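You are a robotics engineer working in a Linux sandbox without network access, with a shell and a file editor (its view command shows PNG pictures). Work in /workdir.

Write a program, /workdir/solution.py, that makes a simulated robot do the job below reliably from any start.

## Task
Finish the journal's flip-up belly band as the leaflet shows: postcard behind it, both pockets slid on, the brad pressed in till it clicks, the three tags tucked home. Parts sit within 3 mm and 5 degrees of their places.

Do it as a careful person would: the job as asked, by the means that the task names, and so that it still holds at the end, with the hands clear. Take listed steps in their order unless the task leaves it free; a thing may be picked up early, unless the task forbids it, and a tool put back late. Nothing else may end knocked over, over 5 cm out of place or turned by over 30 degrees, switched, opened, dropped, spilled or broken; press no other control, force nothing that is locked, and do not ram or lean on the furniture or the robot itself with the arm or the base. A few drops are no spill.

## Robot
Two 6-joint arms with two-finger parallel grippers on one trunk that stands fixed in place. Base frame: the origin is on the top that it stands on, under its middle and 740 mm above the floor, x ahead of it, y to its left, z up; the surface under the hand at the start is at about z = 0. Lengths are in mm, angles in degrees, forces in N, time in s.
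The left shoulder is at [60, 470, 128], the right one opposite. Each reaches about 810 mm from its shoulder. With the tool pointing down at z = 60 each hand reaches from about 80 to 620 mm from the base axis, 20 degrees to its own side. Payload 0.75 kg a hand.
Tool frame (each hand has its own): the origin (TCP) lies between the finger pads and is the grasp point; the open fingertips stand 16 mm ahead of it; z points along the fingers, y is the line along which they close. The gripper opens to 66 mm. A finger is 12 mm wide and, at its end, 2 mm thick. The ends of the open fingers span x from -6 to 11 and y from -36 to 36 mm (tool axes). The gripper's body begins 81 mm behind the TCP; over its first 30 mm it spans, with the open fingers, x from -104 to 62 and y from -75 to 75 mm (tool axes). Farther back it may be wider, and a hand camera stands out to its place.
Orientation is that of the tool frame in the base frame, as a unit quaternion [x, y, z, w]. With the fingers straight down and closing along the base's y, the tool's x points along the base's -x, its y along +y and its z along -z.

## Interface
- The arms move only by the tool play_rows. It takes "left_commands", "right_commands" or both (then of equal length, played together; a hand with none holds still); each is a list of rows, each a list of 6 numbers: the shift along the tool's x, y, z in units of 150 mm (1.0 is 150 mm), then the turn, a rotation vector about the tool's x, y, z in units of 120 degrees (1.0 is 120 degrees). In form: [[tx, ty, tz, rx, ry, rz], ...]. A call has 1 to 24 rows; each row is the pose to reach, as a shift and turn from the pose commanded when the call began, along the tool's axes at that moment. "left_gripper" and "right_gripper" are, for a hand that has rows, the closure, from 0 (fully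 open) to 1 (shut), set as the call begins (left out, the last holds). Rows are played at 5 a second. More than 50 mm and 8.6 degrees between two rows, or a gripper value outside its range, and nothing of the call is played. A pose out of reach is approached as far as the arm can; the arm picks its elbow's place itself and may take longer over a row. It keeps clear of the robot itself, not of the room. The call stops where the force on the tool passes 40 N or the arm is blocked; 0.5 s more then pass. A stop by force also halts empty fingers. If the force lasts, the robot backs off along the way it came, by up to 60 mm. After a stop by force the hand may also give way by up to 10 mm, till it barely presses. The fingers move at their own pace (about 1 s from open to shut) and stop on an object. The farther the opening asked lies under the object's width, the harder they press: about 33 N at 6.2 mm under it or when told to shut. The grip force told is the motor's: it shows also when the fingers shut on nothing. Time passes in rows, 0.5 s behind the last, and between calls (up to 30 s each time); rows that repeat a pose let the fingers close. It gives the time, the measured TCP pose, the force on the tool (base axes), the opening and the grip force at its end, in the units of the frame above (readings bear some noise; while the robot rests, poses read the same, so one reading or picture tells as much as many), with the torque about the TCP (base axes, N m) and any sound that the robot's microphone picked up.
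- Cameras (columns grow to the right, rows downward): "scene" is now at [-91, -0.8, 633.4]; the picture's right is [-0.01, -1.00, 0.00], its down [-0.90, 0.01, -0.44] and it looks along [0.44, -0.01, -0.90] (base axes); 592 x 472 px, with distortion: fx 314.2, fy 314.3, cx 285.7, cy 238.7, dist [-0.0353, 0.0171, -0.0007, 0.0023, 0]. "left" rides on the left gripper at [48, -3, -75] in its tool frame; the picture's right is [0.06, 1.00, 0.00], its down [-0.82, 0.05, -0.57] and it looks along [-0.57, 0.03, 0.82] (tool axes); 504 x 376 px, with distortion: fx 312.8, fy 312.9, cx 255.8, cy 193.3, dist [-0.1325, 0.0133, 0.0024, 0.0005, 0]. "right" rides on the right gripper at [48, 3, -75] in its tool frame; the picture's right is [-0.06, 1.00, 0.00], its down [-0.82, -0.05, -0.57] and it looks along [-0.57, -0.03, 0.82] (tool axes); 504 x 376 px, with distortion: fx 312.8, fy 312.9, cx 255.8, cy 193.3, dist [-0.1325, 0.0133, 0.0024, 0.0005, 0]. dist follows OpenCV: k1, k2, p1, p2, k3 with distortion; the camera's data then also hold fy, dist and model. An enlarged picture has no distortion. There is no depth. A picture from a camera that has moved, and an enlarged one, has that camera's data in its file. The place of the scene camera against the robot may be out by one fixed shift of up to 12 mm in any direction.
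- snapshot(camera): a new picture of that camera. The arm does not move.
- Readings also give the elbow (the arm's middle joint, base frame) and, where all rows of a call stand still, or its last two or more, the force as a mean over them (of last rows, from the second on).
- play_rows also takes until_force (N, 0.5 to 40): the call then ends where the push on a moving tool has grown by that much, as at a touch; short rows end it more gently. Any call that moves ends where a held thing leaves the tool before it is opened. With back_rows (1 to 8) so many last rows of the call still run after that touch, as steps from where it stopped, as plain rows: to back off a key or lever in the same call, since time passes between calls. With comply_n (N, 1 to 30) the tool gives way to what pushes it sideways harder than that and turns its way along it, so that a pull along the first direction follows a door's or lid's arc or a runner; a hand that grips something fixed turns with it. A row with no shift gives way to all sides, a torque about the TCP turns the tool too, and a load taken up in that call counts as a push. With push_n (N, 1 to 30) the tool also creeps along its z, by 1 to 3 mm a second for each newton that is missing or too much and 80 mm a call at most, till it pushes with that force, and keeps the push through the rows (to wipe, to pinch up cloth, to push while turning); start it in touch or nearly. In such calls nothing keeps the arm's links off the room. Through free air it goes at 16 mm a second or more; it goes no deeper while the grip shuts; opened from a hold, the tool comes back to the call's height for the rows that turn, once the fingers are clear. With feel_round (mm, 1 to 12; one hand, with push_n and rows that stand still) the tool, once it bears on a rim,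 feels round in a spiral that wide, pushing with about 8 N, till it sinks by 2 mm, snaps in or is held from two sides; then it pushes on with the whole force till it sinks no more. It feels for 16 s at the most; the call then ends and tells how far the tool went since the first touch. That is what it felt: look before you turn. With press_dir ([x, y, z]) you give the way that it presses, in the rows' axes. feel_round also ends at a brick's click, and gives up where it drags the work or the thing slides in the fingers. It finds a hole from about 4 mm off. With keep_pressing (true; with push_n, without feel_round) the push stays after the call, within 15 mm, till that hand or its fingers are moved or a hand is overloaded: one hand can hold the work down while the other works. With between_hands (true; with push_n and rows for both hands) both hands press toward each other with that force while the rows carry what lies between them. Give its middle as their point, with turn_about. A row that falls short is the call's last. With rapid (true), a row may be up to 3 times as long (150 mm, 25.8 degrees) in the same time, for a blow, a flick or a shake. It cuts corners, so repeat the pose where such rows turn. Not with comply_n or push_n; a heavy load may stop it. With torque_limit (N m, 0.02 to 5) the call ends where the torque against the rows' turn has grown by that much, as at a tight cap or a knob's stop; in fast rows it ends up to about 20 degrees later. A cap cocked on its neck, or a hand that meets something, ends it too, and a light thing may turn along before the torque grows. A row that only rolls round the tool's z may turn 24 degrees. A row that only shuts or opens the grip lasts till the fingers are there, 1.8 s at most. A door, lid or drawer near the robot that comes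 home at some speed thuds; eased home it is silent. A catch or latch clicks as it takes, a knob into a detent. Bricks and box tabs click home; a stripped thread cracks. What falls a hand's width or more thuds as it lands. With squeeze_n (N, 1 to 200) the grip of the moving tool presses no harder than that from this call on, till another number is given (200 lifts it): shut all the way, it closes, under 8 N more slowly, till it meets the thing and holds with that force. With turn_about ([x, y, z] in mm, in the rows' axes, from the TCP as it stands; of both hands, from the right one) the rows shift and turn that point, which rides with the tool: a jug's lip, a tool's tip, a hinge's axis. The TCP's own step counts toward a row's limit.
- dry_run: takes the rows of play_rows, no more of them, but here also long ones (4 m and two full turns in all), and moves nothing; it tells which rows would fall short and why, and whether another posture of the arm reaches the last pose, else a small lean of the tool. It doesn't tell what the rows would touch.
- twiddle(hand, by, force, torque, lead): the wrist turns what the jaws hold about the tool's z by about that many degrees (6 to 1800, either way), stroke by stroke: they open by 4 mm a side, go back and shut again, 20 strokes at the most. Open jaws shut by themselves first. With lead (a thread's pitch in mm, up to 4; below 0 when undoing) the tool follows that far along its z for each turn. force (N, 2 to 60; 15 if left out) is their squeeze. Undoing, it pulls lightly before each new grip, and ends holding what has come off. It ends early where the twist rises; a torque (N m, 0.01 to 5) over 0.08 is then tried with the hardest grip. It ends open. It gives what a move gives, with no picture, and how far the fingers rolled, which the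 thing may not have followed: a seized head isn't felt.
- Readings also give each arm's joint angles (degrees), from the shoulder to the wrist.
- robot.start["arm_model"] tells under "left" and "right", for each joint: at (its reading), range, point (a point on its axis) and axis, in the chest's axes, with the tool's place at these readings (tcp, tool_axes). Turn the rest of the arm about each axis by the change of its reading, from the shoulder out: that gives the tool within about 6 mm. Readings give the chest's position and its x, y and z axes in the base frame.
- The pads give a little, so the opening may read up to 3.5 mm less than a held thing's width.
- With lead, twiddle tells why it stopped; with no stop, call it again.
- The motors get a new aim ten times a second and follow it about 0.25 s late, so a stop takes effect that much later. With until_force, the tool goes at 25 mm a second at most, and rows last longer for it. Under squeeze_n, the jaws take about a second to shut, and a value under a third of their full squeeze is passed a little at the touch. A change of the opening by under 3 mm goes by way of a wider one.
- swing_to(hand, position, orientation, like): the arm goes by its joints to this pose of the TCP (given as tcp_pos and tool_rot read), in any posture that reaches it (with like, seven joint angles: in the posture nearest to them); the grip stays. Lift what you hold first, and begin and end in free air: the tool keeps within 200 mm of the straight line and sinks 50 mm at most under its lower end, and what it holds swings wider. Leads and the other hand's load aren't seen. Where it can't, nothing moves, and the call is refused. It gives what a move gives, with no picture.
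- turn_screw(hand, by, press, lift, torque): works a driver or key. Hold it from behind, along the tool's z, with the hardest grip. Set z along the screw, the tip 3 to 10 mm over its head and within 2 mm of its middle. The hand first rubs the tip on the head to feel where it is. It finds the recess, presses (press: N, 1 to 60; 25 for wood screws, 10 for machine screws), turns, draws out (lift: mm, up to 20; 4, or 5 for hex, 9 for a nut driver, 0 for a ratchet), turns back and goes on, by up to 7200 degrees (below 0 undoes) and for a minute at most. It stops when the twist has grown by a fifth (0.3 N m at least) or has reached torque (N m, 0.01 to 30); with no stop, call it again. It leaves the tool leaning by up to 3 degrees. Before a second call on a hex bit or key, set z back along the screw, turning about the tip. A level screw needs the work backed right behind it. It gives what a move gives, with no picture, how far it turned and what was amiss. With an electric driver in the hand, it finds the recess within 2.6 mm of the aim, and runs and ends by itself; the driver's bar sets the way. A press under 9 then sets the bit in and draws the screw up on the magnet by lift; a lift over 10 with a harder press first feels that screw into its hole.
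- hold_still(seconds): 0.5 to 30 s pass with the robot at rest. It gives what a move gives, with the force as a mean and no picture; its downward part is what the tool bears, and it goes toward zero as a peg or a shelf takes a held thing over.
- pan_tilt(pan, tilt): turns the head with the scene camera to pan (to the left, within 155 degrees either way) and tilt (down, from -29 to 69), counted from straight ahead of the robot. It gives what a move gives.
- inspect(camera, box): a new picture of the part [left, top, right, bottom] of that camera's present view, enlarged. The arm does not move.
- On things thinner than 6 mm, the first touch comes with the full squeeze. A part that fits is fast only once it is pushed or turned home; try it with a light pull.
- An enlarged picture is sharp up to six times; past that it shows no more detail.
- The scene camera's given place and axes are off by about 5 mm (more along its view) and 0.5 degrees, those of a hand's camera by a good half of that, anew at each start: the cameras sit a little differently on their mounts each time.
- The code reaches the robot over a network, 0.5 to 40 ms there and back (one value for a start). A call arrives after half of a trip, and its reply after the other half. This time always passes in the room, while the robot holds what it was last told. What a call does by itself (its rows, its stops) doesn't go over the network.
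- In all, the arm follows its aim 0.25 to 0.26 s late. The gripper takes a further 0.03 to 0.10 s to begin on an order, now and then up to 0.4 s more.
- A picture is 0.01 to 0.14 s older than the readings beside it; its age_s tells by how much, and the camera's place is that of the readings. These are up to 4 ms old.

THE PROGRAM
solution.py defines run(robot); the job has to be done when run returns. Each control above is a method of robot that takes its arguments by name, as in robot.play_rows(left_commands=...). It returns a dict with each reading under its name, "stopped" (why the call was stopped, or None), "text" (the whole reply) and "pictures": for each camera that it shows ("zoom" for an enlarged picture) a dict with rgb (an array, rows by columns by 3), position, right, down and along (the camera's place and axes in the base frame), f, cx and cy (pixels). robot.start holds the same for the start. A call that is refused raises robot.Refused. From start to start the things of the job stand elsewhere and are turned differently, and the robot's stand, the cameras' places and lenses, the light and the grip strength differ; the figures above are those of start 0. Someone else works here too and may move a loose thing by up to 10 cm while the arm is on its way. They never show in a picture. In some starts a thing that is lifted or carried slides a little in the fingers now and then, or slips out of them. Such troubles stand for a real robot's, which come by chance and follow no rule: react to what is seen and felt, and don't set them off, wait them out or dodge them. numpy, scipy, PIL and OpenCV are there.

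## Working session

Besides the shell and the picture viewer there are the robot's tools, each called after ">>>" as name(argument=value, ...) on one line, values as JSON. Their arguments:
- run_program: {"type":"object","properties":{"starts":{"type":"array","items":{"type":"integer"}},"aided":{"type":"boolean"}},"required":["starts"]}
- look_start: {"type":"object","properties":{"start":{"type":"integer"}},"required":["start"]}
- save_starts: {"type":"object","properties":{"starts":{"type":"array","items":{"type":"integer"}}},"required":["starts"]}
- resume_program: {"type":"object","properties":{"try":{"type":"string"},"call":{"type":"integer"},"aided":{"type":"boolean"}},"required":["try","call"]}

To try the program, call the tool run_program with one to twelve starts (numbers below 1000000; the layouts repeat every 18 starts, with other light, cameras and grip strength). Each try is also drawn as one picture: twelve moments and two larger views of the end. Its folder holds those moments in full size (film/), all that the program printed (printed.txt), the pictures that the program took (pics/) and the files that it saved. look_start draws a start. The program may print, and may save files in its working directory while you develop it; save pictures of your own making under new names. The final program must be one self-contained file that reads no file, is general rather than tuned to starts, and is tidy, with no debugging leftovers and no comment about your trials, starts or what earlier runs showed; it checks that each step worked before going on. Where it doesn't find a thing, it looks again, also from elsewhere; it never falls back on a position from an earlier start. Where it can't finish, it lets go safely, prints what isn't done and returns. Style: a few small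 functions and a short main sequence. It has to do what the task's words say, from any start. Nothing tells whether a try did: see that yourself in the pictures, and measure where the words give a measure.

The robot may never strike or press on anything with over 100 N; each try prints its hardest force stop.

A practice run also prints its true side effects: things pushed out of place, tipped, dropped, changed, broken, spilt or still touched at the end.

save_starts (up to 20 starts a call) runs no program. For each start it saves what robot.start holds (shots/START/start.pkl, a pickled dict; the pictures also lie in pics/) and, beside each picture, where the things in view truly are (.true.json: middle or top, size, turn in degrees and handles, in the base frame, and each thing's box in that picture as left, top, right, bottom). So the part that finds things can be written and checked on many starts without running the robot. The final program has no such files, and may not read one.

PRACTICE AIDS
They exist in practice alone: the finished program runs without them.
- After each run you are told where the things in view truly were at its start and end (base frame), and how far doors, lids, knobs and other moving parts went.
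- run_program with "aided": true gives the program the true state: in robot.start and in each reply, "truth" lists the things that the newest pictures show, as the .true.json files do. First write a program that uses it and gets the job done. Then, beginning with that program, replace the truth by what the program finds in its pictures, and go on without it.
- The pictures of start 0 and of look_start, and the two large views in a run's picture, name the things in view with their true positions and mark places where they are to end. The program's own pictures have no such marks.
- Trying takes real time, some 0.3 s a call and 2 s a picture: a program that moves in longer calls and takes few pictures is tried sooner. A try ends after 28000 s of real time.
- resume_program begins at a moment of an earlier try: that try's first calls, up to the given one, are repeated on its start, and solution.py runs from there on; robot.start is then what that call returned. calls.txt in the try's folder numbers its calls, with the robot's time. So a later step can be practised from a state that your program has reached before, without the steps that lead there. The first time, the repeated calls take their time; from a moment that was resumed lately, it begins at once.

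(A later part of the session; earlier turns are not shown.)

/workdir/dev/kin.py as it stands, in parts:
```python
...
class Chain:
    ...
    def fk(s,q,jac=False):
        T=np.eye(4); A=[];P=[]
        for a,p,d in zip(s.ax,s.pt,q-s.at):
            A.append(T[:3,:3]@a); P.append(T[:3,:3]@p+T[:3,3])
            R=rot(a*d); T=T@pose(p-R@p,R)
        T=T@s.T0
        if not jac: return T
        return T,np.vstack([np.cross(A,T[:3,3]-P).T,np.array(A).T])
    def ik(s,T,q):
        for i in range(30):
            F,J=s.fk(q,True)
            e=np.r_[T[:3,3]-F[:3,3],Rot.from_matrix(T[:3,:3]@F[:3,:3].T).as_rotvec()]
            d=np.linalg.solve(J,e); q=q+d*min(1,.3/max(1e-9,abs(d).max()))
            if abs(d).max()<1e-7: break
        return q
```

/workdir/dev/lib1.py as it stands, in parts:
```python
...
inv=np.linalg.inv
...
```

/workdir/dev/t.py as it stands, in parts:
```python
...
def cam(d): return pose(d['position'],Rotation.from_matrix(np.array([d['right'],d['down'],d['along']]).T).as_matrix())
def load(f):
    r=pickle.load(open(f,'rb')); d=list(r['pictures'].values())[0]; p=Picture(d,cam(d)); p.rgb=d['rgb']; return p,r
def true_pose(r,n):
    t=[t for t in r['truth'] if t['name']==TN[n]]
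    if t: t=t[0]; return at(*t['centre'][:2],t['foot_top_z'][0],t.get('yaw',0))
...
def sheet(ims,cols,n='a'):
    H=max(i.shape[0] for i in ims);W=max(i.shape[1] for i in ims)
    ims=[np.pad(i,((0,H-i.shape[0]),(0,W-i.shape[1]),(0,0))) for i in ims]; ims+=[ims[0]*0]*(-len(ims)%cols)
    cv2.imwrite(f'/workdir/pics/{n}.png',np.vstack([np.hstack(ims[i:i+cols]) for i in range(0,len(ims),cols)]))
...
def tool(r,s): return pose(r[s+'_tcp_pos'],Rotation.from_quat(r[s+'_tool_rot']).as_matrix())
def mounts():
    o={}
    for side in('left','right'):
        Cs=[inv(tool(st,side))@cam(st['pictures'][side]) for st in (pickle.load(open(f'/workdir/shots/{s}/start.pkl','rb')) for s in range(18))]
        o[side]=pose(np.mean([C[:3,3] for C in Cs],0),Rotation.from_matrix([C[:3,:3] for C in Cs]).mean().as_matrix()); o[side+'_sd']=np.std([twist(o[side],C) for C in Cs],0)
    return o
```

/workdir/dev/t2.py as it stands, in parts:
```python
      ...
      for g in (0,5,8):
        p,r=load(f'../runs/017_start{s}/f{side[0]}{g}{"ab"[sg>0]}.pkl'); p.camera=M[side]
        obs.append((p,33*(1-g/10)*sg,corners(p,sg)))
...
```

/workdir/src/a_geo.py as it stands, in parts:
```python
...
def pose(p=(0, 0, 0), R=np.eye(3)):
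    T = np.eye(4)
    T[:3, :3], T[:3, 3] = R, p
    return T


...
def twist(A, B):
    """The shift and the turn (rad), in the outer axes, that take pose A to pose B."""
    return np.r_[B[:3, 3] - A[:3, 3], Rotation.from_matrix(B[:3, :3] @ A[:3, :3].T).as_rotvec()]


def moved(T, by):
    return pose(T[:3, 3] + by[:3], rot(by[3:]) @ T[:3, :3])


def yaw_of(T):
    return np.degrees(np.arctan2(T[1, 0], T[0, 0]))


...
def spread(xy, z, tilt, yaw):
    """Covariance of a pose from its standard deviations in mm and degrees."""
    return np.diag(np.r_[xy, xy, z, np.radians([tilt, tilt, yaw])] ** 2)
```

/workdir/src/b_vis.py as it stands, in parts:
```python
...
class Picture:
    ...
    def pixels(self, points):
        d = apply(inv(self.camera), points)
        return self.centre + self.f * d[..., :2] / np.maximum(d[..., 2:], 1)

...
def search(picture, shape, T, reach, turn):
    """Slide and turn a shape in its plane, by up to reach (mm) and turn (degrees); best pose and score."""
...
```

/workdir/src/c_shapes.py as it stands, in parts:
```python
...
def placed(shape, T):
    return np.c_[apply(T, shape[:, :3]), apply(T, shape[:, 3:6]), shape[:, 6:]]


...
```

View /workdir/pics/a.png

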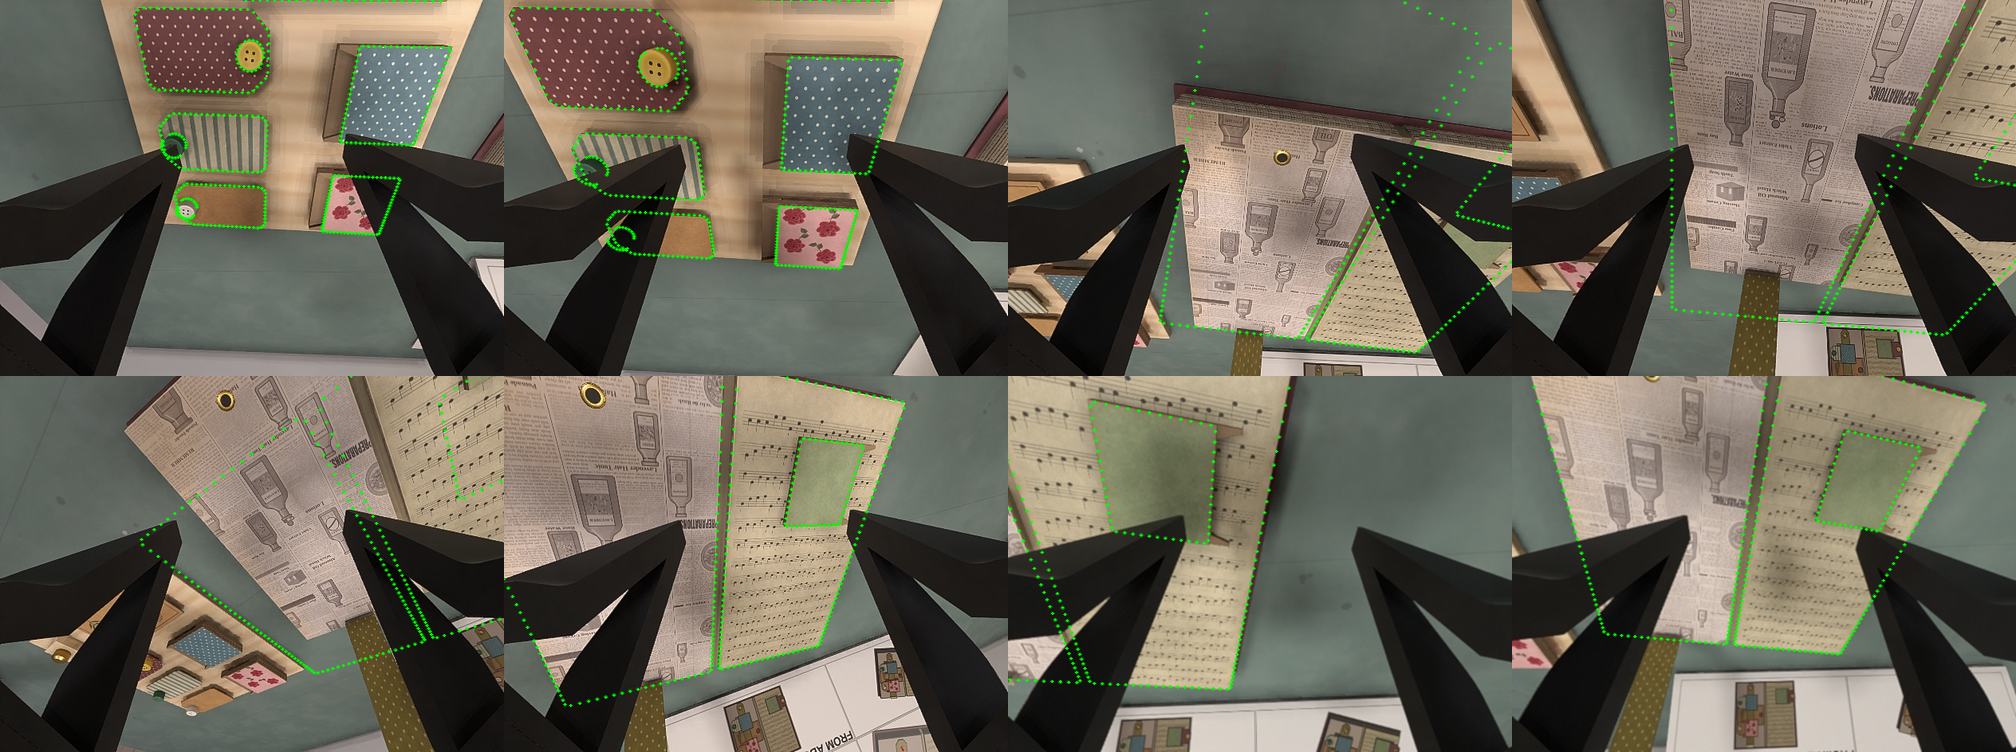

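```bash
cd /workdir/dev; cat > t3.py <<'E'
exec(open('t.py').read())
from kin import Chain
M0=mounts()
corner={(0,'right'):(7.8,1.45,20.05),(0,'left'):(7.2,1.65,15.05),(5,'right'):(8,1.5,16.25),(5,'left'):(11,.75,15.05),(13,'right'):(7.65,-1.4,16.85),(13,'left'):(9.4,-.65,15.2)}
data=[];ims=[]
for s in (0,5,13):
    st=pickle.load(open(f'../shots/{s}/start.pkl','rb'))
    M={k:inv(tool(st,k))@cam(st['pictures'][k]) for k in('left','right')}
    E={k:at(*(np.array([8.5,0,16])-corner[s,k]))@M0[k] for k in M}
    p,r=load(f'../runs/017_start{s}/sj.pkl'); G=true_pose(r,'journal')
    J,_=search(p,SHAPES['journal'],G,30,8); J,sup,_=fit([p],SHAPES['journal'],J,spread(4,10,1,3),8)
    fix=at(*J[:2,3],0,yaw_of(J))@inv(J); J=fix@J
    p,r=load(f'../runs/017_start{s}/sb.pkl'); p.camera=fix@p.camera; parts=[]
    for n in list(SHAPES)[:6]:
        T,_=search(p,SHAPES[n],true_pose(r,n)@at(yaw=180*(n in('dotted tag',))),25,4); T,sup,_=fit([p],SHAPES[n],T,spread(4,.3,.1,3),3); parts.append(placed(SHAPES[n],T))
    B=at(*np.vstack(parts)[:,:2].mean(0)); parts=placed(np.vstack(parts),inv(B))
    for i in range(22):
        p,r=load(f'../runs/017_start{s}/v{i:02d}.pkl'); side='right' if i<16 else 'left'
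        if i in(0,16): e=np.zeros(6)
        shape,O=(parts,B) if i<6 else (SHAPES['journal'],J)
        read=p.camera@inv(M[side]); p.camera=moved(read,e)@E[side]
        c=[]
        for T in (search(p,shape,O,40,8)[0],O):
            T,sup,C=fit([p],shape,T,spread(8,10,4,3),12); T,sup,C=fit([p],shape,T,spread(3,5,2,2),2); c.append((sup,T))
        sup,T=max(c,key=lambda x:x[0])
        true=O@inv(T)@moved(read,e); e=twist(read,true) if sup>.55 else e
        data.append(dict(s=s,side=side,read=read,true=true,sup=sup,i=i))
pickle.dump(data,open('err.pkl','wb'))
E
python t3.py; cat > t4.py <<'E'
exec(open('t.py').read())
from kin import Chain
from scipy.optimize import least_squares
D=pickle.load(open('err.pkl','rb'))
for s in (0,5,13):
  st=pickle.load(open(f'../shots/{s}/start.pkl','rb'))
  for side in('right','left'):
    C=Chain(st,side); S=[d for d in D if d['s']==s and d['side']==side and d['sup']>.55]; q=C.at
    for d in S: q=d['q']=C.ik(d['read'],q)
    def res(x): return np.array([twist(at(*x[6:9])@C.fk(d['q']+x[:6]),d['true'])*[1,1,1,57.3,57.3,57.3] for d in S])
    x=least_squares(lambda x:np.r_[(res(x)*[1,1,1,4,4,4]).ravel(),x[6:9]*.1,x[:6]*30],np.zeros(9),loss='soft_l1').x
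    print(s,side,len(S),np.degrees(x[:6]),x[6:],'rms',res(x).std(0))
    if s!=13 and side=='right':
      for d,e in zip(S,res(x)): print('   ',d['i'],np.degrees(d['q']).round(),e.round(1))
E
python t4.py
```

```text
0 right 13 [ 1.19  0.75 -1.08 -3.12  3.38  2.98] [ 4.06 -3.13 -0.46] rms [0.47 0.63 0.61 0.15 0.11 0.13]
    0 [ 59.  -2. 116.  -0.  67.  58.] [-0.1  0.1 -1.4 -0.2 -0.   0.1]
    1 [ 49.   5. 107.  -0.  68.  49.] [-0.1  0.8 -0.5 -0.2 -0.1 -0. ]
    2 [43. 12. 97.  0. 71. 42.] [ 0.3  0.1 -0.6  0.2  0.1  0.2]
    3 [ 53.  13. 103.  -0.  63.  53.] [-0.1 -0.2 -0.8 -0.  -0.  -0.1]
    4 [ 46.   1. 112.  -0.  67.  86.] [ 0.4 -0.6  0.1  0.   0.   0. ]
    5 [ 41.  -6. 125.  25.  47.  26.] [ 0.4  0.1  0.7 -0.3  0.1 -0.3]
    9 [69. 41. 57. -0. 81. 69.] [ 0.4 -0.4  0.6  0.   0.   0.1]
    10 [ 70.  59.  18.  -0. 104.  70.] [-1.1 -1.8 -0.3  0.   0.  -0.1]
    11 [ 74.  39.  54.  -0.  87. 114.] [ 0.5  0.2  0.4 -0.3  0.1  0. ]
    12 [74. 39. 55.  0. 87. 33.] [-0.7  0.5  0.2  0.   0.1  0.1]
    13 [67. 46. 43. 19. 99. 68.] [-0.3  0.6  0.3  0.2 -0.1 -0.1]
    14 [72. 34. 67.  9. 56. 68.] [-0.2 -0.   0.4  0.  -0.4 -0.1]
    15 [74. 39. 57. -0. 84. 74.] [ 0.4 -0.1  0.2 -0.   0.   0.1]
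0 left 6 [ 0.79  0.11  0.03 -2.93  1.84 -2.48] [ 0.29 -6.59  2.91] rms [0.44 0.49 0.64 0.26 0.09 0.05]
5 right 16 [ 0.57 -0.55  0.51 -0.26  1.23  3.1 ] [ 8.63 -0.44  1.13] rms [1.51 0.56 0.85 0.15 0.3  0.12]
    0 [ 64.  -8. 123.  -0.  66.  64.] [-0.7  0.9 -0.1 -0.3  0.1  0.1]
    1 [ 53.  -1. 115.   0.  67.  53.] [ 0.2  0.1 -0.9 -0.2  0.1  0. ]
    2 [ 45.   6. 106.  -0.  68.  45.] [ 1.2 -0.7 -1.8 -0.1  0.6  0.2]
    3 [ 57.   8. 112.  -0.  60.  57.] [-0.3 -0.  -1.5 -0.1  0.1  0.1]
    4 [ 49.  -5. 120.   0.  66.  89.] [ 1.  -1.2 -0.2 -0.   0.3  0.1]
    5 [ 45. -14. 132.  25.  46.  30.] [ 0.3 -0.1  0.4 -0.3  0.1 -0.1]
    6 [86. 32. 65. -0. 83. 86.] [-0.3  0.6  0.3  0.  -0.  -0. ]
    7 [86. 34. 70.  0. 76. 86.] [ 5.6 -0.7  1.7  0.2  1.   0.3]
    8 [79. 34. 71.  0. 76. 79.] [-0.   0.3  0.2  0.   0.1 -0. ]
    9 [75. 35. 69. -0. 77. 75.] [-0.3 -0.1  0.2  0.1  0.1 -0. ]
    10 [76. 44. 45.  0. 91. 75.] [-0.  -0.2 -0.3 -0.  -0.1 -0.1]
    11 [ 80.  32.  65.   0.  82. 120.] [ 0.6 -0.8  0.4  0.2 -0.  -0.1]
    12 [80. 32. 66. -0. 82. 40.] [-1.5  0.6  0.2  0.1 -0.1 -0.1]
    13 [72. 36. 60. 19. 90. 71.] [-0.6  0.2 -0.4  0.1 -0.1 -0.2]
    14 [78. 28. 77.  7. 51. 75.] [-0.5  0.4  1.1  0.1 -0.4 -0.2]
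    15 [80. 33. 68.  0. 79. 79.] [-0.2  0.3  0.1  0.   0.  -0. ]
5 left 6 [ 0.64  0.54 -1.13 -2.73 -0.51  1.75] [-8.67 -6.67  1.18] rms [0.28 0.94 0.41 0.5  0.09 0.04]
13 right 15 [ 0.15 -0.39 -0.21  0.82  0.6  -0.58] [ 6.62 -3.88 -0.99] rms [0.43 0.55 0.49 0.29 0.19 0.08]
13 left 6 [-0.29  0.06 -0.49  0.29  0.93  3.6 ] [ 1.7  -4.7   2.31] rms [0.23 0.42 0.26 0.14 0.09 0.07]
```

```bash
cd /workdir/dev; cat > t5.py <<'E'
exec(open('t.py').read())
from scipy.optimize import least_squares
from scipy.ndimage import distance_transform_edt as edt, map_coordinates
M0=mounts(); TIP=pose((3.6,0,16),np.diag([-1.,1,-1]))
corner={(0,'right'):(7.8,1.45,20.05),(0,'left'):(7.2,1.65,15.05),(5,'right'):(8,1.5,16.25),(5,'left'):(11,.75,15.05),(13,'right'):(7.65,-1.4,16.85),(13,'left'):(9.4,-.65,15.2)}
obs=[]
for n,(s,side) in enumerate(corner):
    E=inv(TIP)@at(*(np.array([8.5,0,16])-corner[s,side]))@M0[side]
    for g in (0,5,8):
      for sg in(-1,1):
        p,r=load(f'../runs/017_start{s}/f{side[0]}{g}{"ab"[sg>0]}.pkl'); p.camera=E
        G=cv2.GaussianBlur(p.rgb.astype(np.float32).mean(2),(0,0),.7); x0=170 if sg<0 else 400; th=(G[290:310,x0-10:x0+10].mean()+np.percentile(G[:80],60))/2
        m=cv2.morphologyEx((G<th).astype(np.uint8),cv2.MORPH_OPEN,np.ones((5,5))); _,lab=cv2.connectedComponents(m); m=lab==lab[300,x0]
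        obs.append((p,n,sg,33*(1-g/10),np.where(m,.5-edt(m),edt(~m)-.5)))
def poly(x,h,sg):
    P=np.array([[-4.9+x[0]*10,h+x[2]+x[1]*10,10],[-4.9,h+x[2],0],[-4.9,h+x[3],0],[x[4],h+x[3],0],[x[4]+x[5]*10,h+x[3]+x[6]*10,10]]); P[:,1]*=sg; return P
def res(x):
    o=[]
    for p,n,sg,h,D in obs:
        P=poly(x,h,sg)+x[7+3*n:10+3*n]; t=np.linspace(.15,.85,6)[:,None,None]
        u=p.pixels((P[:-1]+t*(P[1:]-P[:-1])).reshape(-1,3)); o.append(map_coordinates(D,u.T[::-1],order=1,mode='constant'))
    d=x[7:].reshape(-1,3).mean(0)
    return np.r_[np.concatenate(o),d[0]*100,d[2]*100]
x=least_squares(res,np.r_[-.2,.4,1.6,-.1,4.9,.3,0,np.zeros(18)],loss='soft_l1',f_scale=.5); print(x.x[:7],x.x[7:].reshape(-1,3),np.median(abs(x.fun)))
ims=[]
for s,side,i in((0,'right',15),(5,'left',21)):
    p,r=load(f'../runs/017_start{s}/v{i}.pkl'); p.camera=inv(TIP)@at(*(np.array([8.5,0,16])-corner[s,side]))@M0[side]; im=p.rgb[:,:,::-1].copy()
    for sg in(-1,1):
        P=poly(x.x,33,sg); P[0]=P[1]+(P[0]-P[1])*6; P[4]=P[3]+(P[4]-P[3])*6
        cv2.polylines(im,[p.pixels(P).round().astype(np.int32)],False,(0,255,0))
    ims.append(im)
sheet(ims,2)
E
python t5.py
```

```text
[-0.2   0.42  1.57 -0.18  5.15  0.28  0.08] [[-0.04  0.04 -0.1 ]
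 [-0.21 -0.01  0.27]
 [-0.05 -0.12 -0.12]
 [-0.14 -0.04  0.11]
 [-0.03 -0.03 -0.07]
 [-0.02  0.02 -0.09]] 0.8383901214142758
```

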